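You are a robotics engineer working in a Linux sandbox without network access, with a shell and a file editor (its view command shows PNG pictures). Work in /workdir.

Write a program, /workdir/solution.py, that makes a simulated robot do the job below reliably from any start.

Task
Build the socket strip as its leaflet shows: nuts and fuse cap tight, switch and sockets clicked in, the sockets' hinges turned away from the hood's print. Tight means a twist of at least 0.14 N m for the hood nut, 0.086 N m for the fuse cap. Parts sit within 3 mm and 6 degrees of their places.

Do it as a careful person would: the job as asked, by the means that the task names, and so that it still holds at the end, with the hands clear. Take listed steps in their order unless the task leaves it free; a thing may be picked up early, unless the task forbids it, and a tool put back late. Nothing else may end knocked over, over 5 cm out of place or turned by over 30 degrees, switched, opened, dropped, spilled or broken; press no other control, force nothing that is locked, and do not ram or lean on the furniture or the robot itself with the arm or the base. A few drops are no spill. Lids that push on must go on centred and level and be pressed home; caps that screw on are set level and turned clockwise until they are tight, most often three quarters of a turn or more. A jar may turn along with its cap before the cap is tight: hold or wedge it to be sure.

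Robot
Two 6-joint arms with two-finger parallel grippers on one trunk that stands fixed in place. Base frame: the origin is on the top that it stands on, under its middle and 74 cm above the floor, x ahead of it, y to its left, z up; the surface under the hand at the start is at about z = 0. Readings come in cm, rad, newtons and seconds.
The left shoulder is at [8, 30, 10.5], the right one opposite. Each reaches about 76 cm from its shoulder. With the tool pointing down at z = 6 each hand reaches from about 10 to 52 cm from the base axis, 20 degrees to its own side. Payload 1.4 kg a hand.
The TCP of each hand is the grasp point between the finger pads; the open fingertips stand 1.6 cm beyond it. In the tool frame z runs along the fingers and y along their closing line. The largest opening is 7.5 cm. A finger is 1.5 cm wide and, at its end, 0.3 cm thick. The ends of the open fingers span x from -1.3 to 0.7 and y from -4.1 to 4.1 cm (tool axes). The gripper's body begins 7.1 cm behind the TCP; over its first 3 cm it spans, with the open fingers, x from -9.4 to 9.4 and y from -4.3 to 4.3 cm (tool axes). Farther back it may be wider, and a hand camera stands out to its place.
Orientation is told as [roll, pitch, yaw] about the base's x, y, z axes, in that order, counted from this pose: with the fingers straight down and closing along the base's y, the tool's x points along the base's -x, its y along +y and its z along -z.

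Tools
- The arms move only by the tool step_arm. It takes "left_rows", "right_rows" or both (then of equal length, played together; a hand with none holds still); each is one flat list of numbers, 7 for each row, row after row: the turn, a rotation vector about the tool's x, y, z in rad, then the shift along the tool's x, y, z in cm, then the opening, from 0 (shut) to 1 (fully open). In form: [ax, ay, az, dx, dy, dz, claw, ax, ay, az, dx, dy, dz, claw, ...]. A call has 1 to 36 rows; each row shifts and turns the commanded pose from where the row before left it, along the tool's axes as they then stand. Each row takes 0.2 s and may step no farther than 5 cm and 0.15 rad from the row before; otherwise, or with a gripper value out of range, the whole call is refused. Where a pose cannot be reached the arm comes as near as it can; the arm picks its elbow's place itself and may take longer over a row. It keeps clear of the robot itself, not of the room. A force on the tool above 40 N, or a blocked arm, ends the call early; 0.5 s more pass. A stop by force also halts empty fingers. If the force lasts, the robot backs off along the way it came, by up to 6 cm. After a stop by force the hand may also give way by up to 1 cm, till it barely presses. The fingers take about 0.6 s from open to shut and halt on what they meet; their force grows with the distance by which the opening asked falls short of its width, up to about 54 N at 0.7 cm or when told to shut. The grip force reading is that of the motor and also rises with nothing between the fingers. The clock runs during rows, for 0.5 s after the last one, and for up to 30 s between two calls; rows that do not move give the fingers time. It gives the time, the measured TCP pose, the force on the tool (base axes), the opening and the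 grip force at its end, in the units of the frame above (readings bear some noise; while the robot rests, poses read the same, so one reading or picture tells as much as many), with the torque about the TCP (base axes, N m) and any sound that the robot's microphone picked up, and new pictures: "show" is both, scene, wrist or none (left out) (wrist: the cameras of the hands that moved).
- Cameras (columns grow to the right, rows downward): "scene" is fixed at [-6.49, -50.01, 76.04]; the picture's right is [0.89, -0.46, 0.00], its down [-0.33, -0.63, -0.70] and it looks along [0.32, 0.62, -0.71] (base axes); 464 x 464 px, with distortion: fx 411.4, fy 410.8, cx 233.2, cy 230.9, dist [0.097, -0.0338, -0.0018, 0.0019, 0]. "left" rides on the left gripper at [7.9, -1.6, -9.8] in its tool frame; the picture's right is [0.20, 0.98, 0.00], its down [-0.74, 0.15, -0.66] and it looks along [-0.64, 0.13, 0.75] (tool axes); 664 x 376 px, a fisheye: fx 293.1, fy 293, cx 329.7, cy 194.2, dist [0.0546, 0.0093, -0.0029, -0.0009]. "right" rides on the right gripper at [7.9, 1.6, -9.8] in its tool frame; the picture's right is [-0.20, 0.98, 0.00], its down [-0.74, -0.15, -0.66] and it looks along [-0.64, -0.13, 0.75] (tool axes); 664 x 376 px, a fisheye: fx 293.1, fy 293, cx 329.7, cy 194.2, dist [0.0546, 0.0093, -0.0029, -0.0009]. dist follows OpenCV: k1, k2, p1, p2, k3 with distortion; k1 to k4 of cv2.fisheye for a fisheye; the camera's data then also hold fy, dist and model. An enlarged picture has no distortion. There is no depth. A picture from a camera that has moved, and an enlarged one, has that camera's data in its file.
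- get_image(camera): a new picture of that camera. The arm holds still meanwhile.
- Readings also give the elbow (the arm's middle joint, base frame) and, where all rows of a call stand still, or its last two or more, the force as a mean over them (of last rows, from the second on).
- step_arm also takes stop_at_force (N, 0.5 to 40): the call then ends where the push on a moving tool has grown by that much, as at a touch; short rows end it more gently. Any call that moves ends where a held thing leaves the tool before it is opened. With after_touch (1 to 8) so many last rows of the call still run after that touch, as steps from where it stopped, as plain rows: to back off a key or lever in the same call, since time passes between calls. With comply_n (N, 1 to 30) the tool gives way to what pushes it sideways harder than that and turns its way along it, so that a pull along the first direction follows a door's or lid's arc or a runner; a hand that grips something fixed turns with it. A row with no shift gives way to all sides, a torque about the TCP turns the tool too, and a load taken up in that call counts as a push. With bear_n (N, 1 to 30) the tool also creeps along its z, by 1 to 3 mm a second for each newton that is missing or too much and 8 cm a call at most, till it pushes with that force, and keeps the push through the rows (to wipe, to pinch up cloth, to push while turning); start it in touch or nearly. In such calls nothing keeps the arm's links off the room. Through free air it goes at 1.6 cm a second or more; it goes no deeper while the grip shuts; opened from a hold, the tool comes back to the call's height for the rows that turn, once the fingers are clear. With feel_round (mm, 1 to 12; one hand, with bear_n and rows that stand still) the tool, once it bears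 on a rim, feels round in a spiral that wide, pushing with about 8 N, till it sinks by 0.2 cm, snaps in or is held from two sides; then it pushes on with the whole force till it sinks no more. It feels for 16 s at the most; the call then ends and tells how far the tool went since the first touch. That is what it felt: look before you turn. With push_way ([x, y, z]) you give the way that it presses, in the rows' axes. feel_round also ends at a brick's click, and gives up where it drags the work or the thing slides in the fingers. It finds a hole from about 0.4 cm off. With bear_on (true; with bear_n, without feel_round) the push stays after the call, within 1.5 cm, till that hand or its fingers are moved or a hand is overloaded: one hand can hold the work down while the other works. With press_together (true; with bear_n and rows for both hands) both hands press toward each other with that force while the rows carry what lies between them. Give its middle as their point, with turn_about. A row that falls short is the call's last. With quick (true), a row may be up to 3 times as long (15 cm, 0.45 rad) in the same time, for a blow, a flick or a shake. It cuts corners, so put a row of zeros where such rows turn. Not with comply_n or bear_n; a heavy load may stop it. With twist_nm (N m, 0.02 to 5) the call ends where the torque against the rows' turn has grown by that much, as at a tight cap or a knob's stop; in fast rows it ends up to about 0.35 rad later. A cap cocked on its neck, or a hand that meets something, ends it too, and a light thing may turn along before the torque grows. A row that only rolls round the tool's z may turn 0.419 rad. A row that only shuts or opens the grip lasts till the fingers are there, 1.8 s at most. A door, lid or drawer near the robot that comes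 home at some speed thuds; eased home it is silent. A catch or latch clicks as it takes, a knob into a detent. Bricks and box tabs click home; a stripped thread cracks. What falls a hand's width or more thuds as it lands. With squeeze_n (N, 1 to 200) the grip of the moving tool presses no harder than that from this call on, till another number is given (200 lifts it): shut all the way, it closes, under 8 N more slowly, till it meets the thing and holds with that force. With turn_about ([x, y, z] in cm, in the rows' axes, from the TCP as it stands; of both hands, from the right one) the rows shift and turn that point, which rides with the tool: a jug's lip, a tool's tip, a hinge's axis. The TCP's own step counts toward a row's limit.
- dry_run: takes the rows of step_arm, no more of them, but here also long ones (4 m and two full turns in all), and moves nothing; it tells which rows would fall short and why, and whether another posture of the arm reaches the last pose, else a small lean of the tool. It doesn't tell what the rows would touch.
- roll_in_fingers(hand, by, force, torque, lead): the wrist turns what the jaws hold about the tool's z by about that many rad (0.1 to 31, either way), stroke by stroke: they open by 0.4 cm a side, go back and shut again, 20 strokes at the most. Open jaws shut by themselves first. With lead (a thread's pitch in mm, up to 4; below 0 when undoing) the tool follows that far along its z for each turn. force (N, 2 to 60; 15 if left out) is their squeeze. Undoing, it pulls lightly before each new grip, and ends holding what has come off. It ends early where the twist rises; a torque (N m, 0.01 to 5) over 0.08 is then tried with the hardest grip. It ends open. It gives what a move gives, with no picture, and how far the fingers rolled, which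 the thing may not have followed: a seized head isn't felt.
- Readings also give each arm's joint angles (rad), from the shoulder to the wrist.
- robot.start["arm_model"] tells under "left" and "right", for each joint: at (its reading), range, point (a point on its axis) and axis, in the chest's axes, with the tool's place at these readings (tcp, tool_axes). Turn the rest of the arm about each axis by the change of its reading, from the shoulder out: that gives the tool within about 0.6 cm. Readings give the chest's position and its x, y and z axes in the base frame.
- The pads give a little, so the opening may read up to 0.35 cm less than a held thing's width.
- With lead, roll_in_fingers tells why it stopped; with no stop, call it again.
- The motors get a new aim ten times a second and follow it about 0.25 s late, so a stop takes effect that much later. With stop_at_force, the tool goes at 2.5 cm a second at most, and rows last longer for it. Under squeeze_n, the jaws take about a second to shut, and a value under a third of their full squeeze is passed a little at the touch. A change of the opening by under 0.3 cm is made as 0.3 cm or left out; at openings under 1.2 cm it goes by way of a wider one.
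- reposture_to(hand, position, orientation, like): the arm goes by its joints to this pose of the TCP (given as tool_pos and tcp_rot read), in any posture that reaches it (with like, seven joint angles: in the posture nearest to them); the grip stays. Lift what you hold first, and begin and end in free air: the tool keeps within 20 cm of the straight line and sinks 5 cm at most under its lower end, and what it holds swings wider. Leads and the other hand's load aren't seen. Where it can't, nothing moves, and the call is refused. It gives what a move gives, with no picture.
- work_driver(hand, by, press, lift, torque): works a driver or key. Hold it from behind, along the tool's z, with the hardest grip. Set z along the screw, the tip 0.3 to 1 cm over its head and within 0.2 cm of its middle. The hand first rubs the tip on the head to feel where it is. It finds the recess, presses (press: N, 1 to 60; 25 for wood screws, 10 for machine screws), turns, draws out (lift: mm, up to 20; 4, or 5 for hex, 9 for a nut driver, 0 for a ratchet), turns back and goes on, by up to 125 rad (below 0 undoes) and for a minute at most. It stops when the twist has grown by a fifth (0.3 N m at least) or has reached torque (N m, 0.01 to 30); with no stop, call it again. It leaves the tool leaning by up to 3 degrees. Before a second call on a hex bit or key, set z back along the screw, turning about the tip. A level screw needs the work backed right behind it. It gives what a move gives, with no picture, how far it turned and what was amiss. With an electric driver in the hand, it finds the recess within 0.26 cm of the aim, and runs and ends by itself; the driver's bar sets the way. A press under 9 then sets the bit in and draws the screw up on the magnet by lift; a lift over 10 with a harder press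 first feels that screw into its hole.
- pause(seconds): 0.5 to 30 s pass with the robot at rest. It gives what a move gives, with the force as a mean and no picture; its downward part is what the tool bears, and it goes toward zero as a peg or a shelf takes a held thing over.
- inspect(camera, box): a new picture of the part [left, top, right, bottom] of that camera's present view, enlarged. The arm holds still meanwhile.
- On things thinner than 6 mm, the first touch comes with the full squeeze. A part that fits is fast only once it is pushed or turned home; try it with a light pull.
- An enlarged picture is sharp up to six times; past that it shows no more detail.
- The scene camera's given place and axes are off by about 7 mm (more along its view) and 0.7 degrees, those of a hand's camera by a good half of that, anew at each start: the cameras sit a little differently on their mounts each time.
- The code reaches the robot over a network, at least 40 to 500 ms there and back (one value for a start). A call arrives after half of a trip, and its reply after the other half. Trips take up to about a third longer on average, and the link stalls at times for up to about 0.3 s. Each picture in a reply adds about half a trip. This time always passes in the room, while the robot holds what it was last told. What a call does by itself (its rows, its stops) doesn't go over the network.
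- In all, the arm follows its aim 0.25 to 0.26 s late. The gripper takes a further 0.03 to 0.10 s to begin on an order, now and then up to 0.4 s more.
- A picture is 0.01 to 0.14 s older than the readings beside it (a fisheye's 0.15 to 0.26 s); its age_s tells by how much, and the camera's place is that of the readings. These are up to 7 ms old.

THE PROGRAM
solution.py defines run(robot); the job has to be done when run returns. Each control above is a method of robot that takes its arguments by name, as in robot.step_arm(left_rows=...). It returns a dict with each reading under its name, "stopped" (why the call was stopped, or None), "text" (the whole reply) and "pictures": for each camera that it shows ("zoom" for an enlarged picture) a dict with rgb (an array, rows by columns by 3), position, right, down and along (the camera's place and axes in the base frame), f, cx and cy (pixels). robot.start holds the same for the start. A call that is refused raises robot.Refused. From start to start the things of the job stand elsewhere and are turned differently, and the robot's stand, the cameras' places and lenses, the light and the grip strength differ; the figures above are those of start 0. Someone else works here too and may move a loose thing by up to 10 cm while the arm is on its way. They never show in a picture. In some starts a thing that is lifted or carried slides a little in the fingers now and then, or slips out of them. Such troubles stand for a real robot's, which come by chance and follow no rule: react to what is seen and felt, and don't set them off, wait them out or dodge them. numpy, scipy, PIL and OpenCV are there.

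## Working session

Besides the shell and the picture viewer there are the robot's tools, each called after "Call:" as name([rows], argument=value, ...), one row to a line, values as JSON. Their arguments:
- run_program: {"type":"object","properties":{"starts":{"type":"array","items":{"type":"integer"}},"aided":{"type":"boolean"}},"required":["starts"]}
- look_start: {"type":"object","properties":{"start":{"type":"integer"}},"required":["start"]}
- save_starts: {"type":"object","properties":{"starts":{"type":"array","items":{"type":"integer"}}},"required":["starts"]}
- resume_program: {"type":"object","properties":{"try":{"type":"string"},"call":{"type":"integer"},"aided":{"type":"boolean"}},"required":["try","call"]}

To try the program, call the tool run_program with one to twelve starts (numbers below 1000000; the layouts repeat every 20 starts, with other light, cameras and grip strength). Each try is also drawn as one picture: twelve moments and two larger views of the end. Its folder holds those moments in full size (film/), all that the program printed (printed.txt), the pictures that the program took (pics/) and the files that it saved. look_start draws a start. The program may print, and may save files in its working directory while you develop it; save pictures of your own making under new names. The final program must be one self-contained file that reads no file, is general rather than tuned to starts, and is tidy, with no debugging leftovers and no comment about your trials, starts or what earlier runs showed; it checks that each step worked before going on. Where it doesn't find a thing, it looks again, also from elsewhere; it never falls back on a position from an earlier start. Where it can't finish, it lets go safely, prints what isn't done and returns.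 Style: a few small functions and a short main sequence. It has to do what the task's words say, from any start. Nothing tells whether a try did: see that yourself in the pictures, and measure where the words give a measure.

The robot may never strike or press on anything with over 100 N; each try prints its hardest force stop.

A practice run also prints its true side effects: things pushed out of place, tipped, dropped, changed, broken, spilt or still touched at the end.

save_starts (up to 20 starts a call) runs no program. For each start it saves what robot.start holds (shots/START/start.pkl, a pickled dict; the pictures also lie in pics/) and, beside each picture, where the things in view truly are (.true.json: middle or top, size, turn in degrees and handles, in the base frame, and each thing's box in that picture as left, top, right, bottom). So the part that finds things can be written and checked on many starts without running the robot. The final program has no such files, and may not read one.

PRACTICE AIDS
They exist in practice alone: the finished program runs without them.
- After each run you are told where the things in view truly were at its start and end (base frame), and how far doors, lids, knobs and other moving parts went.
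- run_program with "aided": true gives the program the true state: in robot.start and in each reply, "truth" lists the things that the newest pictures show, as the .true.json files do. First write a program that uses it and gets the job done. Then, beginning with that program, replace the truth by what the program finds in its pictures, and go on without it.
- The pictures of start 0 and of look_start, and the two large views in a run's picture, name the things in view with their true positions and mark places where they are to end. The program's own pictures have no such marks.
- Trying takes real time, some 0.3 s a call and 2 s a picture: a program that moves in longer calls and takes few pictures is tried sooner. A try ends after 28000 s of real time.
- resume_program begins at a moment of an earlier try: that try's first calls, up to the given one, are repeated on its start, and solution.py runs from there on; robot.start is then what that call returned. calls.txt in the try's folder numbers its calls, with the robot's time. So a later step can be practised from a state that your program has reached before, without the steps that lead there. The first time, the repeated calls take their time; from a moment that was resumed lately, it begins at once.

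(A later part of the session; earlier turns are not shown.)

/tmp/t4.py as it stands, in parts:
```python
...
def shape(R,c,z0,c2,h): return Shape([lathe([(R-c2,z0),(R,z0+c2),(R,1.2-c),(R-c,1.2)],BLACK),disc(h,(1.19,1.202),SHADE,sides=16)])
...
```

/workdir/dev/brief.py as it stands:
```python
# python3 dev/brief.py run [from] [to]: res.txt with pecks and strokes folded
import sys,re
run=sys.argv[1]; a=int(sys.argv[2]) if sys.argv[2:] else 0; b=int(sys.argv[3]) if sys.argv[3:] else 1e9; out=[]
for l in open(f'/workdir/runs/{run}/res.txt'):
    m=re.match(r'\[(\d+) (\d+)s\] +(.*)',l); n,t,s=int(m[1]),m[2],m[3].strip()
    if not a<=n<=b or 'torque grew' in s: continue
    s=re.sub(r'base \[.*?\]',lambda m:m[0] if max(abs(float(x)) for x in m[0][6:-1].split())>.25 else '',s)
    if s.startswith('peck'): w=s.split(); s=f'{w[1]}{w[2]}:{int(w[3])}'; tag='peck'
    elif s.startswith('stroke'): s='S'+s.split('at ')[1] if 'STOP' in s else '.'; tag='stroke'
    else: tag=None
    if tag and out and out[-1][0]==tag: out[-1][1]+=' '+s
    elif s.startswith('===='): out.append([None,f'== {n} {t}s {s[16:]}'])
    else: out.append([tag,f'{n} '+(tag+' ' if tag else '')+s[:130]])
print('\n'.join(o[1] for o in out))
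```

```bash
cd /workdir && export OMP_NUM_THREADS=1 && for s in 329 332 330; do echo "-- $s"; grep "spot base" runs/048_start$s/trace.txt | awk -F'[][]' '$2>170' | head -12 | cut -c1-100; done; cat dev/track.py; cat dev/show.py; cat src/g_top.py; cat src/d_vision.py
```

```text
-- 329
[230]   spot base q=0.00 n=0 None
[233]   spot base q=0.14 n=1025 (33.6 44.3 -0.1|-91)
[236]   spot base q=0.62 n=757 (32.9 31.8 -0.2|-95)
[239]   spot base q=0.09 n=991 (34.3 27.2 0.3|-65)
[242]   spot base q=0.03 n=1215 (0.8 69.2 0.4|-38)
[246]   spot base q=0.00 n=0 None
[249]   spot base q=0.00 n=0 None
[252]   spot base q=0.00 n=0 None
[255]   spot base q=0.30 n=307 (32.5 31.6 0.3|-97)
[258]   spot base q=0.66 n=784 (33.0 31.5 -0.3|-95)
[261]   spot base q=0.68 n=545 (33.0 31.1 -0.0|-95)
[264]   spot base q=0.08 n=359 (-0.8 60.7 0.4|-92)
-- 332
[223]   spot base q=0.19 n=1177 (32.6 20.8 0.1|106)
[226]   spot base q=0.13 n=903 (26.4 42.8 0.3|106)
[229]   spot base q=0.11 n=800 (26.2 26.4 -0.4|139)
[232]   spot base q=0.00 n=0 None
[235]   spot base q=0.00 n=0 None
[238]   spot base q=0.11 n=731 (24.2 43.0 -0.0|134)
[242]   spot base q=0.00 n=0 None
[245]   spot base q=0.17 n=675 (26.6 28.6 -0.5|86)
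[248]   spot base q=0.03 n=1065 (17.9 21.3 0.7|127)
[251]   spot base q=0.06 n=531 (23.1 20.5 0.1|161)
[254]   spot base q=0.41 n=821 (30.9 29.2 0.6|104)
[257]   spot base q=0.09 n=848 (38.7 31.7 -0.4|176)
-- 330
[187]   spot base q=0.19 n=1048 (35.4 28.9 -0.1|-106)
[191]   spot base q=0.13 n=1139 (34.3 22.6 -0.3|-104)
[194]   spot base q=0.18 n=697 (35.9 30.9 0.4|-104)
[197]   spot base q=0.05 n=907 (29.4 21.0 0.2|-30)
[200]   spot base q=0.09 n=1142 (38.1 34.9 -0.0|-108)
[203]   spot base q=0.00 n=0 None
[206]   spot base q=0.24 n=1154 (32.8 15.2 -0.1|-105)
[209]   spot base q=0.13 n=1272 (35.6 28.6 -0.2|-102)
[212]   spot base q=0.14 n=1073 (35.9 29.5 0.7|-106)
[216]   spot base q=0.74 n=652 (31.2 11.9 -0.0|-106)
[220]   spot base q=0.16 n=656 (36.8 27.5 -0.5|-107)
[226]   spot base q=0.06 n=1134 (20.0 7.3 -0.2|-140)
exec(open('/workdir/dev/survey.py').read())
run,a,b,kind=sys.argv[1],int(sys.argv[2]),int(sys.argv[3]),sys.argv[4]
log=read_log(run); next(log); ims=[]
for n,nm,k,r in log:
    if n>b: break
    if n<a or isinstance(r,str) or nm!='step_arm': continue
    h='left' if 'left_rows' in k else 'right'
    print(n,h[0],len(k[h+'_rows'])//7,r[h+'_tool_pos'],np.degrees(r[h+'_tcp_rot']).round(),'F',r[h+'_ft_force'],'w',r[h+'_gripper_width'],[(t['centre'],t['yaw'],t.get('tilt')) for t in r['truth'] if KIND.get(t['name'])==kind])
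# python3 dev/show.py run cols scale gamma n n n ... : pictures of a run's log
exec(open('/workdir/dev/survey.py').read())
run,cols,scale,gamma,*ns=sys.argv[1:]; ns=[int(n) for n in ns]; log=read_log(run); next(log); ims={}
for n,nm,k,r in log:
    if n in ns: ims[n]=(255*(_unpack(r)['pictures']['zoom']['rgb']/255.)**float(gamma)).astype('uint8'); cv2.putText(ims[n],str(n),(4,20),0,.7,(255,255,0),2)
    if n>=max(ns): break
mont([ims[n] for n in ns],int(cols),scale=float(scale))
# ---------------------------------------------------------------- spotting parts by colour, as seen from above

GRID = 3  # points per cm
# The colour by which each part is spotted, and the height at which it shows.
SIGNS = {"base": (FLOOR, 0.4), "hood": (WHITE, 3.6), "strip": (WHITE, 3.9), "socket": (NAVY, 3.1),
         "switch": (RED, 2.4), "block": (ORANGE, 1.3), "cap": (YELLOW, 1.3), "holder": (WOOD, 1.2),
         "gland": (BLACK, 1.5), "nut": (BLACK, 1), "fuse": (GLASS, 0.5),
         **{f"{name} bar": (colour, 0.6) for name, (_, colour) in LANES.items()}}


def tones(colours):
    """Two hues, which shadows leave alone, and the brightness of colours."""
    return np.log(np.asarray(colours, np.float32) + 8) @ np.float32([[1, 0, 1 / 3], [-1, -1, 1 / 3], [0, 1, 1 / 3]])


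def level_grid(low, high, z):
    return np.stack(np.meshgrid(*[np.arange(a, b, 1 / GRID) for a, b in zip(low, high)], z), -1)[:, :, 0]


def visibility(picture, points):
    """How well a picture shows each point of a grid: best from right above, not at all behind the hand."""
    way = points - picture.eye
    free = cv2.remap(picture.free, picture.pixels(points).astype(np.float32), None, cv2.INTER_NEAREST)
    return free * (way @ picture.frame[:3, 2] > 1) * (way[..., 2] / norm(way, axis=2)) ** 4


def clarity(picture, part, frame):
    """How well a picture would show the part at the frame; above 0.1 only with both its ends in view."""
    return (visibility(picture, part.ends(frame)[None]).min()
            + 0.1 * visibility(picture, apply(frame, part.shape.points)[None]).mean())


def likeness(pictures, points, colour):
    """How much each point of a grid has the colour, from 0 to 1."""
    key, total, weights = tones(colour), 0, 1e-4
    tolerance = np.r_[[0.025 + 0.46 * norm((key - tones(MAT))[:2])] * 2, 0.8]
    for picture in pictures:
        seen = cv2.remap(picture.tones, picture.pixels(points).astype(np.float32), None, cv2.INTER_LINEAR)
        weight = visibility(picture, points) ** 2
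        total, weights = total + weight * np.exp(-np.square((seen - key) / tolerance).sum(2)), weights + weight
    return np.float32(total / weights)


def within(part, frame, points, margin):
    """Which points lie over or under a part that is at the frame."""
    local = apply(inv(frame), points)[..., :2]
    return ((local > part.low[:2] - margin) & (local < part.high[:2] + margin)).all(-1)


def stencil(patch, yaw):
    """A filter that counts for the footprint of a patch of points at the yaw, and against the ring round it."""
    half = int((norm(patch[:, :2], axis=1).max() + 2) * GRID)
    inside = np.zeros((2 * half + 1,) * 2, np.uint8)
    corners = apply(spin(z=yaw), patch)[:, :2] * GRID + half
    cv2.fillConvexPoly(inside, cv2.convexHull(np.int32(corners * 16)), 1, shift=4)
    away = cv2.distanceTransform(1 - inside, cv2.DIST_L2, 3) / GRID
    ring = (away > 0.7) & (away < 1.8)
    return np.float32(inside / inside.sum() - ring / ring.sum())


def likely_places(pictures, part, middle, reach, others):
    """The few places within reach of the middle that look most like the part: a score and frames to try for each."""
    colour, height = SIGNS[part.name]
    patch = np.vstack([solid.points for solid in part.shape.solids if solid.colour == colour])
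    centre = (patch.min(0) + patch.max(0)) / 2 * [1, 1, 0]
    points = level_grid(middle - reach - part.radius, middle + reach + part.radius, height)
    field = likeness(pictures, points, colour)
    for other in others:
        field[within(other, other.frame, points, 0.1)] = 0
    yaws, step = (np.arange(0, 180, 3), 180) if part.is_long else ([0, 45, 90, 135], 30)
    scores = np.array([cv2.filter2D(field, -1, stencil(patch - centre, yaw), borderType=cv2.BORDER_CONSTANT) for yaw in yaws])
    best = scores.max(0) * (np.abs(points[..., :2] - middle) < reach).all(2)
    places, least = [], max(0.4 * best.max(), 0.08)
    while len(places) < 8 and best.max() > least:
        at = np.unravel_index(best.argmax(), best.shape)
        place = shift(*points[at][:2]) @ spin(z=yaws[scores[:, at[0], at[1]].argmax()])
        places.append((best[at], [place @ spin(z=turn) @ shift(*-centre) for turn in range(0, part.symmetry or 1, step)]))
        best[within(part, place @ shift(*-centre), points, 1)] = 0
    return places
# ---------------------------------------------------------------- fitting shapes to pictures

Body = namedtuple("Body", "shape frame blind", defaults=[False])
Outline = namedtuple("Outline", "points normals contrast")
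Fit = namedtuple("Fit", "frame quality count info")
# Shares of a shape's edges, lengthwise and across, that a picture bears out.
FAINT, FAIR, GOOD, SURE = 0.18, 0.25, 0.35, 0.45
VIVID = np.float32(2.5 * np.eye(3) - 0.5)  # hue counts for more than brightness, which shadows change


def vivid(colours):
    """Colours on a scale on which edges keep most of their size in shadow."""
    return 185 * np.log(np.float32(colours) + 60) @ VIVID


class Picture:
    """An enlarged picture with its pinhole camera."""

    def __init__(self, data, frame):
        self.frame, self.rgb = frame, data["rgb"]
        self.f, self.centre = data["f"], np.array([data["cx"], data["cy"]])
        self.size = np.array(self.rgb.shape[1::-1])

    @property
    def eye(self):
        return self.frame[:3, 3]

    def pixels(self, points):
        seen = apply(inv(self.frame), points)
        return self.centre + self.f * seen[..., :2] / np.maximum(seen[..., 2:], 0.5)

    def rays(self, pixels):
        flat = (pixels - self.centre) / self.f
        return np.c_[flat, np.ones(len(flat))] @ self.frame[:3, :3].T

    def bounds(self, body):
        pixels = self.pixels(apply(body.frame, body.shape.points))
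        return np.clip(pixels.min(0) - 20, 0, self.size), np.clip(pixels.max(0) + 20, 0, self.size)

    def holds(self, pixels, margin=4):
        return ((pixels > margin) & (pixels < self.size - 1 - margin)).all(-1)

    @functools.lru_cache(6)
    def gradients(self, step=1):
        """Colour steps across and down the picture shrunk by step, in grey levels of a sharp edge."""
        gain = np.float32(130 / np.clip(np.median(self.rgb), 70, 190))
        smooth = cv2.GaussianBlur(vivid(gain * self.rgb), (0, 0), 0.9 * step)[::step, ::step]
        return [cv2.Sobel(smooth, -1, *way, scale=0.42) for way in ((1, 0), (0, 1))]

    def steps(self, edges, pixels):
        """The colour step of the expected kind across each outline point, for each of a row of pixels."""
        across, down = (cv2.remap(g, np.float32(pixels), None, cv2.INTER_LINEAR) for g in self.gradients())
        steps = across * edges.normals[:, None, :1] + down * edges.normals[:, None, 1:]
        return np.einsum("nsc,nc->ns", steps, edges.contrast / norm(edges.contrast, axis=1, keepdims=True))


def outline(picture, body, others, spacing=5.0, limit=900):
    """Points on a body's visible edges, with the colour step that is expected across each."""
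    shape, frame = body.shape, body.frame
    ends = shape.drawn_edges(apply(inv(frame), picture.eye))
    tips = picture.pixels(apply(frame, shape.points[ends]))
    length = np.minimum(norm(tips[:, 1] - tips[:, 0], axis=1), 2500)
    total = np.r_[0, np.cumsum(length)]
    marks = np.arange(spacing / 2, total[-1], spacing)
    edge = np.searchsorted(total, marks) - 1
    ends, along = ends[edge], (marks - total[edge]) / length[edge]
    run = shape.points[ends[:, 1]] - shape.points[ends[:, 0]]
    points = shape.points[ends[:, 0]] + along[:, None] * run
    pixels = picture.pixels(apply(frame, points))
    depth = apply(inv(picture.frame) @ frame, points)[:, 2]
    keep = np.flatnonzero(picture.holds(pixels) & (depth > 2))
    if len(keep) > 2 * limit:
        keep = keep[np.linspace(0, len(keep) - 1, 2 * limit).astype(int)]
    run, points, pixels, depth = (a[keep] for a in (run, points, pixels, depth))
    normals = (picture.pixels(apply(frame, points + 1e-3 * run)) - pixels)[:, ::-1] * [1, -1]
    normals /= norm(normals, axis=1, keepdims=True) + 1e-12
    rays = picture.rays(np.vstack([pixels, pixels - 1.5 * normals, pixels + 1.5 * normals]))
    nearest, colour = np.full(len(rays), 1e5), np.tile(np.array(MAT, float), (len(rays), 1))
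    for each in [body, *others]:
        met, shade = each.shape.cast(each.frame, picture.eye, rays)
        colour[met < nearest] = np.nan if each.blind else shade[met < nearest]
        nearest = np.minimum(nearest, met)
    _, before, after = vivid(colour).reshape(3, -1, 3)
    contrast = np.nan_to_num(after - before)
    seen = (nearest[:len(points)] > depth - 0.04) & (norm(contrast, axis=1) > 24)
    return Outline(*(a[seen] for a in (points, normals, contrast)))


def importance(edges):
    return np.minimum(norm(edges.contrast, axis=1) / 150, 1)


def agreement(step, expected):
    """How well a measured colour step bears out an edge of the expected size, from 0 to 1."""
    return np.tanh(np.maximum(step, 0) / (10 + 0.25 * expected)) ** 2


def edge_offsets(picture, frame, edges, reach):
    """Offsets and strengths of the matching colour steps across each outline point."""
    offsets = np.arange(-reach - 1, reach + 2, dtype=float)
    pixels = picture.pixels(apply(frame, edges.points))
    profile = picture.steps(edges, pixels[:, None] + offsets[:, None] * edges.normals[:, None])
    low, mid, high = profile[:, :-2], profile[:, 1:-1], profile[:, 2:]
    peak = (mid > low) & (mid >= high)
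    fine = np.where(peak, 0.5 * (low - high) / np.minimum(low - 2 * mid + high, -1e-6), 0)
    return offsets[1:-1] + fine, peak * agreement(mid, norm(edges.contrast, axis=1, keepdims=True))


def edge_rates(picture, frame, edges):
    """Pixels that each outline point moves across its edge for a twist of the body in its own frame."""
    relative = inv(picture.frame) @ frame
    seen = apply(relative, edges.points)
    inward = -(edges.normals * seen[:, :2]).sum(1) / seen[:, 2]
    pull = (np.c_[edges.normals, inward] * picture.f / seen[:, 2:]) @ relative[:3, :3]
    return np.c_[pull, np.cross(edges.points, pull)]


def bearings(edges, rates):
    """How much each outline point tells of the body's place along each of its axes."""
    return importance(edges) * (rates[:, :3].T / norm(rates[:, :3], axis=1)) ** 2


def nearest_edges(offsets, strength, moved_by, width):
    """For each outline point, the way to the edge that most likely is its own, and the trust in it."""
    gaps = offsets - moved_by[:, None]
    weight = strength * np.exp(-0.5 * (gaps / width) ** 2)
    total = weight.sum(1)
    return (weight * gaps).sum(1) / (total + 1e-9), total / (total + 0.25)


def best(fits):
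    return max(fits, key=lambda fit: fit.quality)


def leeway(shifts, turns):
    """The covariance of a pose that may be off by so many cm and degrees along and about its axes."""
    return np.diag(np.r_[np.ones(3) * shifts, np.ones(3) * np.radians(turns)] ** 2)


def refine(picture, body, others, prior, spread, reaches=(12, 6, 3)):
    """Fit a body to the picture's edges; spread is the covariance of its pose about the prior."""
    frame, stiffness = body.frame, inv(spread)
    for reach in reaches:
        edges = outline(picture, body._replace(frame=frame), others)
        if len(edges.points) < 8:
            return Fit(frame, 0.0, 0, stiffness)
        offsets, strength = edge_offsets(picture, frame, edges, reach)
        rates, step = edge_rates(picture, frame, edges), np.zeros(6)
        drift = twist(inv(prior) @ frame)
        for width in np.geomspace(0.6 * reach, max(0.2 * reach, 0.8), 6):
            gaps, trust = nearest_edges(offsets, strength, rates @ step, width)
            weight = trust * importance(edges) / (8 * (0.3 + 0.2 * width) ** 2)
            info = rates.T @ (weight[:, None] * rates) + stiffness
            step += np.linalg.solve(info, rates.T @ (weight * gaps) - stiffness @ (drift + step))
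        frame = frame @ pose(step[:3], step[3:])
    slack = np.clip(0.03 * picture.f / norm(frame[:3, 3] - picture.eye), 1.6, 3)
    near = np.exp(-0.5 * ((offsets - (rates @ step)[:, None]) / slack) ** 2)
    weights = bearings(edges, rates)[:2]
    return Fit(frame, min(weights @ (strength * near).max(1) / (weights.sum(1) + 0.5)), len(near), info)


def scan(picture, body, others, axis, reach):
    """The best shift of a body along one of its axes, by up to reach cm."""
    edges, ways = outline(picture, body, others), np.outer(np.linspace(-reach, reach, int(80 * reach) + 1), np.eye(3)[axis])
    if len(edges.points) < 8:
        return shift()
    steps = picture.steps(edges, picture.pixels(apply(body.frame, edges.points[:, None] + ways)))
    weights = bearings(edges, edge_rates(picture, body.frame, edges))[axis]
    return shift(*ways[np.argmax(weights @ agreement(steps, norm(edges.contrast, axis=1, keepdims=True)))])


def slide(picture, body, others, reach, step=3):
    """The frame that the best shift across the picture, by up to reach cm, gives a body."""
    edges = outline(picture, body, others, spacing=2.0 * step, limit=200)
    if len(edges.points) < 8:
        return body.frame
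    points = apply(body.frame, edges.points)
    depth = np.median(apply(inv(picture.frame), points)[:, 2])
    span = int(reach * picture.f / depth / step) + 1
    field = np.pad(np.dstack(picture.gradients(step)), ((span, span + 1), (span, span + 1), (0, 0)))
    size = norm(edges.contrast, axis=1)
    weight = importance(edges)
    probes = (edges.normals[:, :, None] * (edges.contrast / size[:, None])[:, None]).reshape(-1, 6)
    score = np.zeros((2 * span + 1,) * 2, np.float32)
    corners = np.round(picture.pixels(points) / step).astype(int)
    for (u, v), probe, expected, w in zip(corners, probes.astype(np.float32), size, weight):
        score += w * agreement(field[v:v + 2 * span + 1, u:u + 2 * span + 1] @ probe, np.float32(expected))
    v, u = np.unravel_index(score.argmax(), score.shape)
    way = picture.frame[:3, :2] @ (np.array([u, v]) - span) * step * depth / picture.f
    return shift(*way) @ body.frame
```

```bash
cd /workdir && export OMP_NUM_THREADS=1 && python3 dev/track.py 048_start329 206 222 hood | cut -c1-150; echo; python3 dev/track.py 048_start332 195 214 hood | cut -c1-150; echo; python3 dev/track.py 048_start330 114 132 "green bar" | cut -c1-150; cat dev/fits.py; python3 dev/show.py 048_start329 2 1 0.8 217 218; cp /tmp/a.png /tmp/a1.png
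```

```text
206 l 4 [32.92, 30.99, 9.58] [ -1.   1. -95.] F [-5.8, -0.8, -3.0] w 5.98 [([32.8, 31.0, 8.2], -95.0, 1)]
207 l 14 [33.31, 30.97, 6.22] [  0.   1. -96.] F [0.1, -1.0, -0.5] w 5.98 [([33.3, 30.9, 4.9], -95.0, 0)]
208 l 13 [33.13, 31.09, 4.71] [  0.   1. -95.] F [-0.7, 0.0, -1.8] w 5.98 [([33.1, 31.1, 3.3], -95.0, 0)]
209 l 13 [33.12, 31.02, 4.16] [  0.   1. -96.] F [-0.7, -0.9, 2.6] w 5.98 [([33.0, 31.1, 2.8], -95.0, 0)]
210 l 13 [33.11, 31.0, 4.15] [  1.   1. -96.] F [-1.1, 0.1, 4.6] w 5.98 [([33.0, 31.1, 2.8], -95.0, 0)]
211 l 13 [33.19, 31.05, 3.86] [  0.   1. -95.] F [-1.0, 0.9, 3.1] w 5.98 [([33.1, 31.1, 2.5], -95.0, 1)]
212 l 13 [33.2, 31.0, 3.83] [  0.   1. -96.] F [-2.5, 0.0, 3.5] w 5.98 [([33.1, 31.1, 2.5], -95.0, 1)]
213 l 1 [33.19, 31.02, 3.86] [  0.   1. -96.] F [-0.2, -0.3, 2.0] w 5.98 [([33.1, 31.1, 2.5], -95.0, 1)]
214 l 1 [33.19, 31.02, 3.86] [  0.   1. -96.] F [-0.4, -0.5, 0.5] w 7.48 [([33.1, 31.1, 2.5], -95.0, 1)]
215 l 10 [32.96, 31.05, 6.6] [ -0.   1. -95.] F [0.5, 0.0, -1.4] w 7.48 [([33.1, 31.1, 2.5], -95.0, 1)]
216 l 18 [27.17, 31.72, 12.22] [  2. -15.  -6.] F [3.0, -0.5, 2.4] w 7.48 [([33.1, 31.1, 2.5], -95.0, 1)]
220 l 18 [33.18, 31.07, 6.7] [  0.   1. -95.] F [-1.1, -0.6, 0.4] w 7.48 [([33.1, 31.1, 2.5], -95.0, 1)]
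222 l 2 [33.17, 31.06, 3.94] [  1.   1. -96.] F [1.0, -0.6, 1.1] w 7.48 [([33.1, 31.1, 2.5], -95.0, 1)]

195 l 4 [30.81, 28.39, 9.66] [  4.  -6. -75.] F [-3.9, -0.1, -2.4] w 5.96 [([30.7, 28.8, 8.1], 106.0, 1)]
196 l 14 [30.89, 28.25, 6.24] [  4.  -7. -76.] F [3.1, -1.0, -0.6] w 5.96 [([30.8, 28.7, 4.6], 106.0, 1)]
197 l 13 [30.88, 28.35, 5.04] [  5.  -7. -76.] F [-0.5, 0.9, 0.0] w 5.96 [([30.8, 28.8, 3.4], 106.0, 0)]
198 l 13 [30.89, 28.25, 4.93] [  5.  -7. -76.] F [-2.0, 2.4, 4.2] w 5.96 [([30.8, 28.8, 3.3], 106.0, 0)]
199 l 13 [30.76, 28.18, 4.85] [  5.  -7. -76.] F [-3.1, 0.4, 2.5] w 5.96 [([30.7, 28.7, 3.3], 106.0, 1)]
200 l 13 [30.89, 28.22, 4.82] [  4.  -7. -76.] F [0.8, 1.4, 5.1] w 5.96 [([30.8, 28.7, 3.2], 106.0, 1)]
201 l 13 [30.64, 28.3, 4.52] [  4.  -6. -76.] F [1.4, 0.2, 1.5] w 5.96 [([30.6, 28.8, 2.9], 106.0, 1)]
202 l 13 [30.6, 28.36, 4.33] [  5.  -6. -76.] F [0.8, -1.0, 4.8] w 5.96 [([30.6, 28.9, 2.8], 106.0, 0)]
203 l 13 [30.56, 28.22, 4.36] [  5.  -6. -76.] F [0.5, 0.0, 4.0] w 5.96 [([30.5, 28.8, 2.8], 106.0, 0)]
204 l 13 [30.73, 28.22, 4.18] [  4.  -7. -76.] F [0.2, 0.4, 2.0] w 5.96 [([30.7, 28.7, 2.6], 105.0, 1)]
205 l 13 [30.73, 28.19, 4.08] [  5.  -7. -76.] F [-1.5, 0.1, 4.5] w 5.96 [([30.7, 28.7, 2.5], 106.0, 1)]
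206 l 1 [30.72, 28.16, 4.14] [  5.  -7. -76.] F [0.8, -0.3, 0.8] w 5.96 [([30.7, 28.7, 2.5], 106.0, 1)]
207 l 1 [30.72, 28.17, 4.13] [  5.  -7. -76.] F [-0.6, -0.7, 0.3] w 7.48 [([30.7, 28.7, 2.5], 106.0, 1)]
208 l 10 [30.68, 28.18, 7.02] [  4.  -7. -76.] F [-0.3, 0.3, -1.6] w 7.48 [([30.7, 28.7, 2.5], 106.0, 1)]
209 l 18 [24.98, 26.53, 13.24] [ -5. -20.  15.] F [1.4, -0.1, 1.2] w 7.48 [([30.7, 28.7, 2.5], 106.0, 1)]
212 l 18 [30.63, 28.21, 7.04] [  5.  -5. -75.] F [-0.3, 0.3, 2.3] w 7.48 [([30.7, 28.7, 2.5], 106.0, 1)]
214 l 2 [30.6, 28.05, 4.14] [  5.  -6. -75.] F [0.0, -1.0, 2.6] w 7.48 [([30.7, 28.7, 2.5], 106.0, 1)]

115 l 18 [31.66, 7.27, 3.15] [ -1.  -1. -90.] F [1.6, -2.2, 1.4] w 0.49 [([31.7, 7.0, 1.7], -90.0, 1)]
116 l 1 [31.66, 7.35, 3.04] [ -1.  -1. -89.] F [1.7, -1.2, -0.7] w 1.0 [([31.7, 7.0, 1.3], -90.0, 2)]
117 l 35 [31.65, 7.37, 2.59] [ -2.  -0. -89.] F [2.2, -3.2, 0.9] w 1.0 [([31.7, 7.0, 1.3], -90.0, 2)]
118 l 1 [31.64, 7.39, 2.6] [ -2.  -0. -89.] F [2.3, -1.2, -0.1] w 0.57 [([31.7, 7.0, 1.3], -90.0, 2)]
119 l 12 [31.61, 7.9, 2.58] [ -1.  -0. -89.] F [2.0, -3.2, -0.1] w 0.57 [([31.6, 7.3, 1.3], -90.0, 2)]
120 l 1 [31.59, 7.96, 2.57] [ -1.  -0. -89.] F [2.1, -3.2, 0.3] w 0.92 [([31.6, 7.4, 1.3], -90.0, 2)]
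121 l 35 [31.7, 8.04, 2.79] [ -1.  -0. -89.] F [0.8, -0.1, -1.0] w 0.92 [([31.9, 7.3, 1.3], -89.0, 2)]
122 l 6 [31.6, 8.21, 3.84] [ -2.   0. -89.] F [-0.4, 1.2, -1.5] w 0.92 [([31.8, 7.3, 1.3], -89.0, 2)]
123 l 1 [31.72, 9.1, 4.42] [ -1.  -0. -89.] F [2.9, -4.1, 0.3] w 3.51 [([31.8, 7.3, 1.3], -89.0, 2)]
125 l 13 [31.97, 7.69, 3.02] [ -1.  -1. -89.] F [2.3, -1.6, 0.8] w 1.32 [([31.8, 7.3, 1.3], -89.0, 2)]
126 l 1 [31.95, 7.69, 3.0] [ -1.  -1. -89.] F [-0.7, 1.1, 0.1] w 0.54 [([32.1, 7.3, 1.0], -89.0, 0)]
127 l 7 [31.79, 7.48, 2.97] [ -1.  -0. -89.] F [-2.4, 3.4, -1.4] w 0.54 [([32.0, 7.2, 1.0], -90.0, 1)]
128 l 1 [31.7, 7.43, 2.93] [ -1.  -0. -89.] F [-2.1, 2.7, -1.2] w 1.05 [([32.0, 7.2, 1.0], -90.0, 0)]
129 l 35 [31.71, 7.39, 2.74] [ -2.  -0. -89.] F [-0.2, -0.4, -0.8] w 1.05 [([31.9, 7.2, 1.0], -90.0, 0)]
130 l 6 [31.63, 7.51, 3.71] [ -2.   0. -89.] F [0.8, -0.1, -0.8] w 1.05 [([31.9, 7.2, 1.0], -90.0, 0)]
131 l 1 [31.52, 9.02, 4.56] [ -1.  -0. -89.] F [2.7, -3.2, 0.5] w 3.54 [([31.9, 7.2, 1.0], -90.0, 0)]
# python3 dev/fits.py run cols scale n n n : overlays side by side in /tmp/a.png
import cv2,numpy as np,sys
run,cols,sc,*ns=sys.argv[1:]; cols=int(cols); ims=[]
for n in ns:
    r=run
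    if ':' in n: r,n=n.split(':'); r=run[:9]+r
    im=cv2.imread(f'/workdir/runs/{r}/fit{int(n):04d}.jpg'); im=cv2.resize(im,None,fx=float(sc),fy=float(sc),interpolation=cv2.INTER_AREA); cv2.putText(im,n,(4,18),0,.6,(0,255,255),2); ims.append(im)
ims+=[ims[0]*0]*(-len(ims)%cols)
cv2.imwrite('/tmp/a.png',np.vstack([np.hstack(ims[i:i+cols]) for i in range(0,len(ims),cols)]))
```

View /tmp/a1.png

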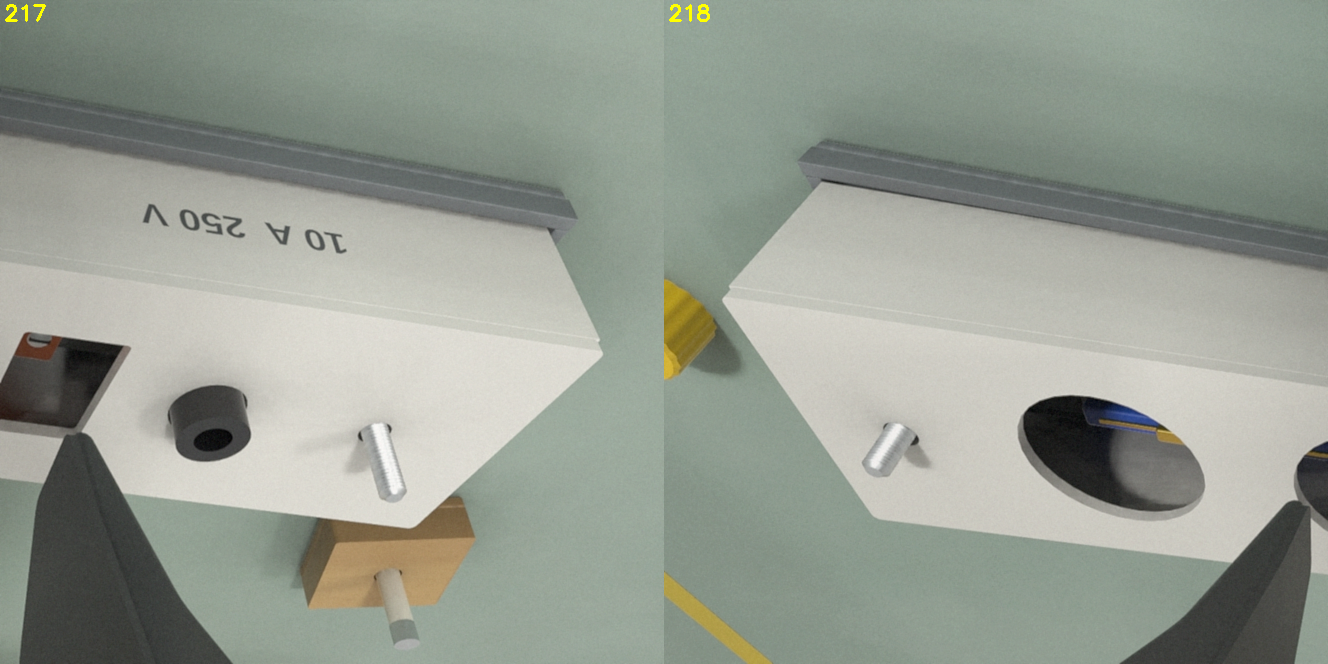

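```bash
cd /workdir && for d in runs/04[478]_start*; do r=${d#runs/}; python3 dev/brief.py $r | awk -v r=$r '/^== .* hood/{p=1;next} /^== /{p=0} p&&/peck/{n=NF; s=s" |"; for(i=3;i<=NF;i++){split($i,a,":"); s=s" "a[2]}} p&&/rim h/{s=s" "$3} p&&/False/{s=s" FALSE"} END{print r,s}' | cut -c1-200; done
```

```text
044_start240  | 196 196 194 195 196 195 193 195 | 186 113 54 51 50 25 23 23 23 -4 h+3 h+8
044_start241  | 182 111 52 48 45 48 45 44 48 -1 h+3 h+0
044_start244  | 197 198 198 200 118 106 106 103 66 52 36 34 33 34 9 h+3 h+5
044_start245  | 189 115 51 48 45 48 -5 h+3 h+0
044_start247  | 197 196 124 46 2 h+0 h+5
044_start248 
044_start249  | 156 125 120 122 119 125 119 120 122 115 123 120 | 118 62 51 11 h+0 h+3
044_start251  | 194 194 173 171 174 160 171 166 | 134 60 58 57 59 58 57 1 h-2 h+0
044_start252  | 119 59 49 54 -1 h-2 h+0
044_start253  | 177 135 61 37 33 12 h+3 h+3
044_start255  | 138 60 -1 h+5 h+5
044_start259  | 106 49 46 48 43 -1 h+0 h+0
047_start302  | 123 57 -4 h-2 h-2
047_start303  | 195 190 124 55 54 51 52 52 53 52 6 h+5 h+5
047_start306  | 113 55 55 56 54 6 h+0 h+3
047_start308 
047_start309 
047_start310 
047_start313  | 192 193 192 195 192 193 194 120 105 106 101 101 103 43 31 30 34 6 h+0 h+3
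047_start314  | 112 58 32 31 2 h+3 h+8
047_start315  | 192 192 106 56 55 56 56 53 57 55 4 h+5 h+8
047_start316  | 122 50 5 h+3 h+5
047_start317  | 186 188 123 61 52 39 5 h+0 h+0
047_start318  | 123 59 56 54 55 53 55 55 29 25 25 26 2 h+3 h+5
048_start320  | 112 57 2 h+3 h+5
048_start321  | 107 55 32 11 h+3 h+0
048_start322  | 114 56 57 10 h+3 h+0
048_start324  | 119 64 59 56 60 58 57 58 5 h+5 h+5
048_start325  | 182 184 122 53 -7 h-2 h+3
048_start327  | 190 186 122 53 44 44 41 41 42 44 -4 h+3 h+5
048_start328  | 157 143 93 51 21 4 h-2 h+0
048_start329  | 107 52 51 23 19 h+18 h+55 FALSE
048_start330 
048_start331  | 196 145 65 54 7 h+5 h+5
048_start332  | 115 103 96 93 64 45 48 28 18 h+55 FALSE
048_start339  | 163 107 75 72 48 46 45 46 48 43 45 47 44 43 43 | 177 178 159 161 157 152 144 143 143 144 142 144 143 142 142 139 | 104 39 -11 h+0 h+3
```

```bash
cd /workdir && ls runs/048_start329/film | tail -4; python3 - <<'E'
import cv2,glob
f=sorted(glob.glob('/workdir/runs/048_start329/film/*'))
im=cv2.imread('/workdir/runs/048_start329/film.png'); print(im.shape); h=im.shape[0]; cv2.imwrite('/tmp/a.png',im[int(h*.55):])
E
```

```text
08_892s.png
09_1049s.png
10_1297s.png
11_1447s.png
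(1000, 1280, 3)
```

View /tmp/a.png

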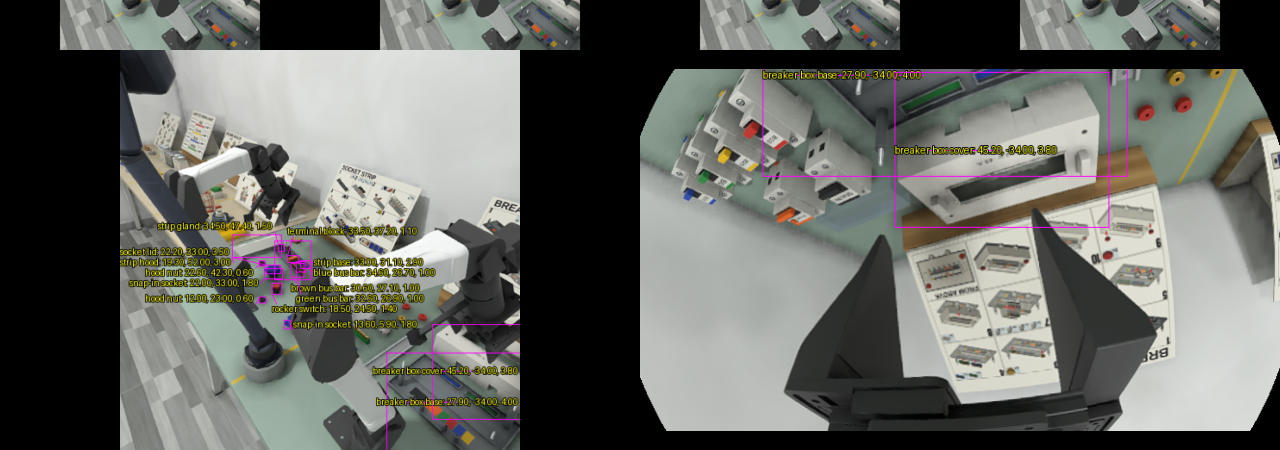

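```bash
cd /workdir && export OMP_NUM_THREADS=1 && python3 dev/track.py 048_start329 585 604 hood | cut -c1-150; python3 dev/track.py 048_start329 222 330 hood | cut -c1-150 | awk 'NR%4==1'; grep -n "" runs/048_start329/trace.txt | grep "\[59[4-9]\]\|\[60[01]\]" | cut -c1-200
```

```text
587 l 9 [38.75, 53.92, 15.29] [ -1.  13. 139.] F [-3.4, -2.7, -3.7] w 5.98 [([38.1, 54.5, 13.6], 139.0, 9)]
590 l 17 [33.3, 40.2, 18.46] [  1. -15.  60.] F [2.7, 2.3, 1.6] w 5.98 [([34.3, 42.0, 17.4], 60.0, 16)]
593 l 13 [34.1, 30.21, 16.27] [ 1. -1.  0.] F [-4.2, 0.8, -3.7] w 5.98 [([36.0, 30.2, 14.8], 0.0, 3)]
595 l 16 [16.88, 51.2, 4.97] [ 1.  1. -0.] F [-1.6, -0.4, 6.8] w 5.98 [([19.2, 50.8, 3.3], -1.0, 5)]
596 l 10 [16.84, 51.23, 4.93] [ 2.  1. -0.] F [0.6, 0.8, 13.3] w 5.98 [([19.2, 50.8, 3.3], -1.0, 5)]
597 l 1 [16.82, 51.2, 5.03] [ 2.  1. -0.] F [0.9, -0.1, -0.1] w 5.98 [([19.2, 50.8, 3.3], -1.0, 5)]
598 l 1 [16.86, 51.2, 5.02] [ 2.  1. -0.] F [0.8, 1.2, -0.2] w 7.48 [([19.3, 51.2, 3.2], -1.0, 13)]
599 l 10 [16.61, 50.89, 7.7] [ 1.  2. -1.] F [-1.4, -1.6, -2.3] w 7.48 [([19.3, 52.0, 3.0], -1.0, 26)]
601 l 8 [16.79, 51.27, 6.66] [ 1.  1. -0.] F [0.4, -0.1, 1.7] w 7.48 [([19.3, 52.0, 3.0], -1.0, 26)]
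604 l 18 [17.56, 51.22, 16.38] [ 1. -1. 79.] F [0.3, -3.3, -3.2] w 7.48 [([19.3, 52.0, 3.0], -1.0, 26)]
222 l 2 [33.17, 31.06, 3.94] [  1.   1. -96.] F [1.0, -0.6, 1.1] w 7.48 [([33.1, 31.1, 2.5], -95.0, 1)]
226 l 9 [32.68, 31.21, 10.62] [ -1.   1. -95.] F [-0.9, 0.4, -3.4] w 5.98 [([32.6, 31.1, 9.1], -95.0, 2)]
238 l 11 [39.18, 43.36, 15.18] [ -1.  13. 120.] F [-4.3, -2.3, -2.7] w 5.98 [([39.4, 43.1, 14.1], 120.0, 14)]
248 l 7 [37.56, 51.14, 14.91] [ -1.  15. -80.] F [4.7, 1.2, 1.0] w 5.98 [([37.5, 51.1, 12.9], -80.0, 7)]
260 l 13 [30.32, 18.19, 18.48] [  1. -15.  -1.] F [0.7, -0.6, -1.3] w 5.98 [([30.9, 18.3, 16.8], -1.0, 19)]
272 l 29 [36.85, 15.92, 18.55] [  1. -14. -39.] F [-2.1, 2.0, -3.7] w 5.98 [([37.3, 15.7, 16.9], -40.0, 19)]
284 l 36 [5.2, 68.16, 15.47] [  -1.   13. -161.] F [2.2, -5.6, -3.4] w 5.98 [([6.1, 68.2, 13.3], -161.0, 9)]
294 l 18 [29.3, 11.61, 24.75] [ -1. -45.  20.] F [1.6, -3.4, 1.6] w 5.98 [([30.1, 12.1, 23.0], 18.0, 50)]
306 l 11 [31.8, 13.87, 15.46] [   0.   15. -160.] F [-2.5, 0.0, -1.5] w 5.98 [([32.5, 14.3, 13.6], -161.0, 8)]
318 l 11 [28.22, 1.53, 15.18] [-0. 13. 40.] F [-3.8, 3.0, -3.7] w 5.98 [([27.6, 1.1, 13.4], 40.0, 7)]
330 l 13 [23.69, 64.48, 15.54] [  0.  15. -40.] F [-2.2, -3.2, -3.9] w 5.98 [([23.7, 64.4, 13.4], -41.0, 7)]
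737:[594]   spot base q=0.62 n=513 (32.8 31.2 -0.1|-95)
738:[594] RES place base (32.8 31.2 0.0|-95)
739:[595] step_arm {'left_rows': 16} t 1049.2 [16.88, 51.2, 4.97] F [-1.6, -0.4, 6.8] w 5.98 
740:[596] step_arm {'left_rows': 10} t 1051.8 [16.84, 51.23, 4.93] F [0.6, 0.8, 13.3] w 5.98 
741:[597] step_arm {'left_rows': 1} t 1052.5 [16.82, 51.2, 5.03] F [0.9, -0.1, -0.1] w 5.98 
742:[598] step_arm {'left_rows': 1} t 1053.5 [16.86, 51.2, 5.02] F [0.8, 1.2, -0.2] w 7.48 
743:[599] step_arm {'left_rows': 10} t 1056.1 [16.61, 50.89, 7.7] F [-1.4, -1.6, -2.3] w 7.48 
744:[600] dry_run {'left_rows': 8} t None None F None w None every row is in reach
745:[601] step_arm {'left_rows': 8} t 1058.3 [16.79, 51.27, 6.66] F [0.4, -0.1, 1.7] w 7.48 
```

```bash
cd /workdir && export OMP_NUM_THREADS=1 && for s in 321 322; do python3 dev/brief.py 048_start$s | awk '/== .* fuse/{p=1} /== .* switch/{p=0} p' | cut -c1-330; grep "fit fuse" runs/048_start$s/trace.txt | cut -c1-110 | head -8; done; python3 dev/brief.py 048_start324 | awk '/== .* block/{p=1} /== .* hood/{p=0} p' | cut -c1-200;  python3 dev/brief.py 048_start320 | grep -B4 -A8 FAILURE | cut -c1-200; python3 dev/brief.py 048_start339 | awk '/== .* hood/{p=1} /== .* nut/{p=0} p' | cut -c1-300
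```

```text
== 422 1100s fuse
425 pick fuse (52.4 21.8 0.4|14) left cost 3.7 yaw 270 tilt 10 lean 0 to (32.1 25.5 5.0|65)
432 FAILURE the fuse is not to be seen in the fingers
432 SEARCH strip
435 place strip (32.7 15.9 0.0|-84)
437 sight (-21 +3 +359|+0.1 -0.4 -0.8)  w 0.51
438 peck -4-6:278
439 sight (-3 -8 +279|-0.8 -0.2 -0.0)  w 0.51
439 touch (-2 -21 +263|-0.8 -0.2 -0.0)
440 peck +0+1:198 +1-1:132
443 sight (-3 +13 +145|+0.0 -0.1 -0.0)  w 0.51
447 seating (-1 +1 +13|-0.6 +0.0 +0.0) 
== 447 1151s cap
451 pick cap (51.9 -5.8 0.0|2) right cost 2.3 yaw 0 tilt 20 lean 0 to (39.0 -4.1 0.0|60)
457 grip off (+17 -3 +14|+0.1 -2.6 -0.1) w 1.9
467 ELSEWHERE cap (39.2 -4.2 0.0|60) -> (39.0 -4.7 0.0|-0)
470 pick cap (39.0 -4.7 0.0|-1) left cost 1.8 yaw 60 tilt 0 lean 0 to (31.8 25.3 5.0|6)
476 grip off (+3 +12 -20|+0.8 -0.6 -0.0) w 1.9
478 sight (-13 -20 +157|+0.4 +0.9 -0.1)  w 1.9
479 peck +26-0:55
480 sight (+23 +0 +56|-0.2 -0.2 -0.0)  w 1.9
480 touch (+18 -11 +76|-0.2 -0.2 -0.0)
481 peck -2-4:74 +9+5:74 +6-6:73 +5+5:73 -10-0:73 +7-1:73
487 sight (+15 +15 +57|-0.2 -0.4 +0.1)  w 1.9
487 touch (+11 +4 +76|-0.2 -0.4 +0.1)
488 peck +9+6:76 -1-9:53
490 sight (+5 +2 +32|+0.5 -0.2 +0.3)  w 1.9
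494 seating (+5 -0 +36|+0.6 -0.0 -0.1) 
500 stroke . . . .
522 seating (-2 -7 -3|-0.9 +0.3 +0.0) 
531 stroke S172
532 seating (+2 -6 -10|-1.2 -0.5 +0.2) 
540 stroke S3
[432]   fit fuse q=0.30 n=136 d=[-0.01  0.05 -0.02] [-0.3 -0.1  0. ]
[432]   fit fuse q=0.22 n=203 d=[0.15 1.08 0.48] [-11.1   1.9  -0.8]
[437]   fit fuse q=0.47 n=94 d=[-0.02  0.04 -0.04] [-0.1 -0.1 -0. ]
[439]   fit fuse q=0.48 n=93 d=[-0.   -0.   -0.01] [ 0.  -0.1 -0. ]
[442]   fit fuse q=0.33 n=43 d=[ 0.02 -0.   -0.01] [0.1 0.  0. ]
[443]   fit fuse q=0.32 n=64 d=[ 0.01 -0.02 -0.02] [ 0.1  0.1 -0. ]
[443]   fit fuse q=0.21 n=241 d=[-0.38  1.38  1.34] [ -9.9 -23.1  -1.7]
[447]   fit fuse q=0.66 n=68 d=[-0.01  0.01  0.13] [-0.6  0.   0. ]
== 401 981s fuse
406 pick fuse (50.8 35.3 0.4|92) left cost 2.9 yaw 270 tilt 10 lean 0 to (33.2 23.8 5.0|87)
413 FAILURE the fuse is not to be seen in the fingers
413 SEARCH strip
419 place strip (32.4 14.9 0.0|-91)
422 sight (+5 +5 +361|-0.3 -0.0 +0.4)  w 0.5
423 peck -1-7:269
424 sight (-4 +0 +270|-0.6 +0.4 -0.1)  w 0.5
424 touch (-3 -5 +263|-0.6 +0.4 -0.1)
425 peck -0-7:262 -0-6:262 +4-0:210 +4+7:147 +7+5:98
431 sight (+5 +10 +104|+0.0 +0.1 -0.1)  w 0.5
435 seating (+1 +4 +8|-0.3 +0.3 +0.0) 
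== 435 1051s cap
439 pick cap (24.9 -17.2 0.0|-1) right cost 0.5 yaw 0 tilt 0 lean 0 to (21.0 -9.2 0.0|30)
445 grip off (+19 -2 -14|+0.0 -1.5 +0.0) w 1.84
455 pick cap (21.2 -9.2 0.0|31) left cost 1.9 yaw 0 tilt 0 lean 0 to (32.5 24.2 5.0|-121)
460 grip off (-5 +2 +21|+0.5 -1.0 -0.1) w 1.84
462 sight (+11 -2 +152|-0.7 -0.0 +0.5)  w 1.84
463 peck +17+4:34
464 sight (+6 +2 +36|+0.6 -0.5 -0.1)  w 1.84
464 touch (-20 -3 +76|+0.6 -0.5 -0.1)
465 peck -2-9:76 +2-1:75 +7-2:75 +5-6:74 +4-3:75 +3+2:75
471 sight (+6 +3 +34|+0.2 -1.1 +0.1)  w 1.84
471 touch (-20 -2 +76|+0.2 -1.1 +0.1)
472 peck +17-4:74 +2+9:73 +3+1:75 +4+4:76 +3-4:75 +2+1:75
478 sight (+6 +2 +35|+0.6 -0.6 -0.7)  w 1.84
478 touch (-20 -3 +76|+0.6 -0.6 -0.7)
479 peck -0-8:77 +6-5:76 +7+4:77 +3+2:76 +14+4:78 -6+5:76
485 sight (+5 +2 +36|+0.3 -0.6 -0.3)  w 1.84
485 touch (-19 -3 +76|+0.3 -0.6 -0.3)
486 peck +11-6:79 +6+0:77 -5+2:76 +3-4:76 -13+16:77 -4+10:75
492 sight (+6 +3 +34|+0.5 -0.9 +0.2)  w 1.84
492 touch (-19 -2 +76|+0.5 -0.9 +0.2)
493 peck +6+1:76 -4+5:76 -0+9:75 -5+21:74 -5+6:77 +13-4:76
499 sight (+4 +3 +35|+0.4 -0.7 -0.1) base [-0.1 -0.3] w 1.84
499 touch (-20 -2 +76|+0.4 -0.7 -0.1)
500 peck -0+7:75 +4-4:77 +3-1:78 +0-4:77 +10+5:73 +1+7:78
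505 FAILURE the cap does not enter its seat
507 SEARCH strip
510 place strip (32.1 13.6 0.0|-89)
512 sight (+24 +17 +174|+0.1 +0.1 -0.9)  w 1.84
513 peck +20+9:59
514 sight (+20 +9 +58|-0.3 -0.3 +0.0)  w 1.84
514 touch (+10 +7 +76|-0.3 -0.3 +0.0)
515 peck -2+2:51
516 sight (+5 +2 +34|+0.2 -0.2 +0.1)  w 1.84
520 seating (+4 +0 +33|-0.2 -0.2 +0.1) 
526 stroke . . . .
545 seating (+5 +3 +0|+0.2 -1.5 +0.0) 
551 stroke . S6
560 seating (-4 -3 -12|-1.4 +0.4 +0.0) base [ 0.5 -0. ]
568 stroke S2
[413]   fit fuse q=0.21 n=131 d=[-0.    0.01 -0.02] [-1.2 -0.2  0.1]
[413]   fit fuse q=0.13 n=204 d=[ 0.07  1.16 -0.17] [-2.2  5.7  0.6]
[421]   fit fuse q=0.33 n=92 d=[ 0.    0.02 -0.02] [ 0.  -0.1 -0. ]
[422]   fit fuse q=0.33 n=127 d=[ 0.    0.   -0.03] [-0.  0. -0.]
[422]   fit fuse q=0.11 n=211 d=[-0.11  0.86 -0.61] [ 0.1 -8.7 -0.3]
[424]   fit fuse q=0.44 n=87 d=[-0.01  0.03 -0.01] [-0.1 -0.  -0. ]
[430]   fit fuse q=0.28 n=34 d=[-0. -0.  0.] [-0.1 -0.  -0. ]
[431]   fit fuse q=0.16 n=54 d=[-0.   -0.    0.01] [-0.1 -0.1 -0. ]
== 151 325s block
154 pick block (52.5 25.7 0.0|116) left cost 5.8 yaw 270 tilt 20 lean 0 to (37.0 8.0 0.0|60)
157 FAILURE the left hand does not get to its grip
159 SEARCH base
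165 place base (31.8 21.7 0.0|-103)
169 pick block (52.6 25.7 0.0|116) left cost 12.3 yaw 270 tilt 30 lean 8 to (37.0 5.7 0.0|30)
176 grip off (+2 +0 +16|+1.5 +5.4 -3.5) w 1.71
184 pick block (37.1 5.9 0.0|29) left cost 1.1 yaw 180 tilt 0 lean 0 to (33.2 27.7 0.8|77)
189 grip off (-13 -3 -24|-0.4 +0.8 -0.1) w 3.7
191 sight (-44 -1 +141|+0.2 +1.0 -0.0)  w 3.7
193 peck -11+6:-12
194 sight (-9 -2 -13|+0.1 -0.8 -0.4)  w 3.7
198 seating (-4 -1 -6|+0.0 +0.3 -0.3) 
629 seating (-2 -0 +12|-0.3 +0.1 -0.4) 
633 press 37 snaps 3
== 634 1496s socket
637 pick socket (21.3 -16.4 0.0|88) left cost 4.0 yaw 90 tilt 0 lean 0 to (32.5 -1.7 3.1|-80)
643 FAILURE the left fingers missed their grip
645 SEARCH strip
648 place strip (31.0 8.0 0.0|-80)
652 pick socket (21.4 -16.5 0.0|88) left cost 4.1 yaw 90 tilt 0 lean 0 to (32.8 -1.7 3.1|-80)
658 grip off (-3 -16 +21|+0.2 +0.6 +0.1) w 4.32
660 sight (+19 -27 +314|+0.2 +0.7 -0.2)  w 4.32
661 peck +0-5:139
662 sight (-7 +8 +143|+0.1 -0.6 +0.0)  w 4.32
662 touch (-8 +14 +133|+0.1 -0.6 +0.0)
== 313 602s hood
317 pick hood (38.4 6.0 0.0|-90) left cost 0.8 yaw 0 tilt 0 lean 0 to (26.8 5.9 2.2|-90)
324 grip off (-8 -0 +24|+0.8 -0.2 +0.3) w 5.97
326 sight (+224 -793 +585|-0.2 +1.2 -0.2) base [-0.1  2.2] w 5.97
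329 peck +11-11:163 +4-1:107 +11-5:75 +8+1:72 +15+3:48 +24+1:46 +18+8:45 +30-7:46 +22+9:48 +19-1:43 +32-6:45 +20+10:47 +25-12:44 +42+5:43 +21+15:43
345 sight (-44 -795 +522|-0.8 +1.6 -0.2)  w 5.97
348 peck +19+12:177 +17+10:178 +7+0:159 -2-16:161 -10+2:157 -17-3:152 -13-7:144 -8-2:143 -3-6:143 -6+1:144 -11+2:142 +5-15:144 -12+6:143 -7-11:142 -1-6:142 -32+6:139
365 sight (+23 -776 +578|-0.6 -0.8 -0.5) base [-0.1  0.3] w 5.97
368 peck +3-9:104 +9-7:39 +8-0:-11
375 rim h+0 roll -0.4
375 hood down True
376 rim h+3 roll -0.4
376 hood down True
```

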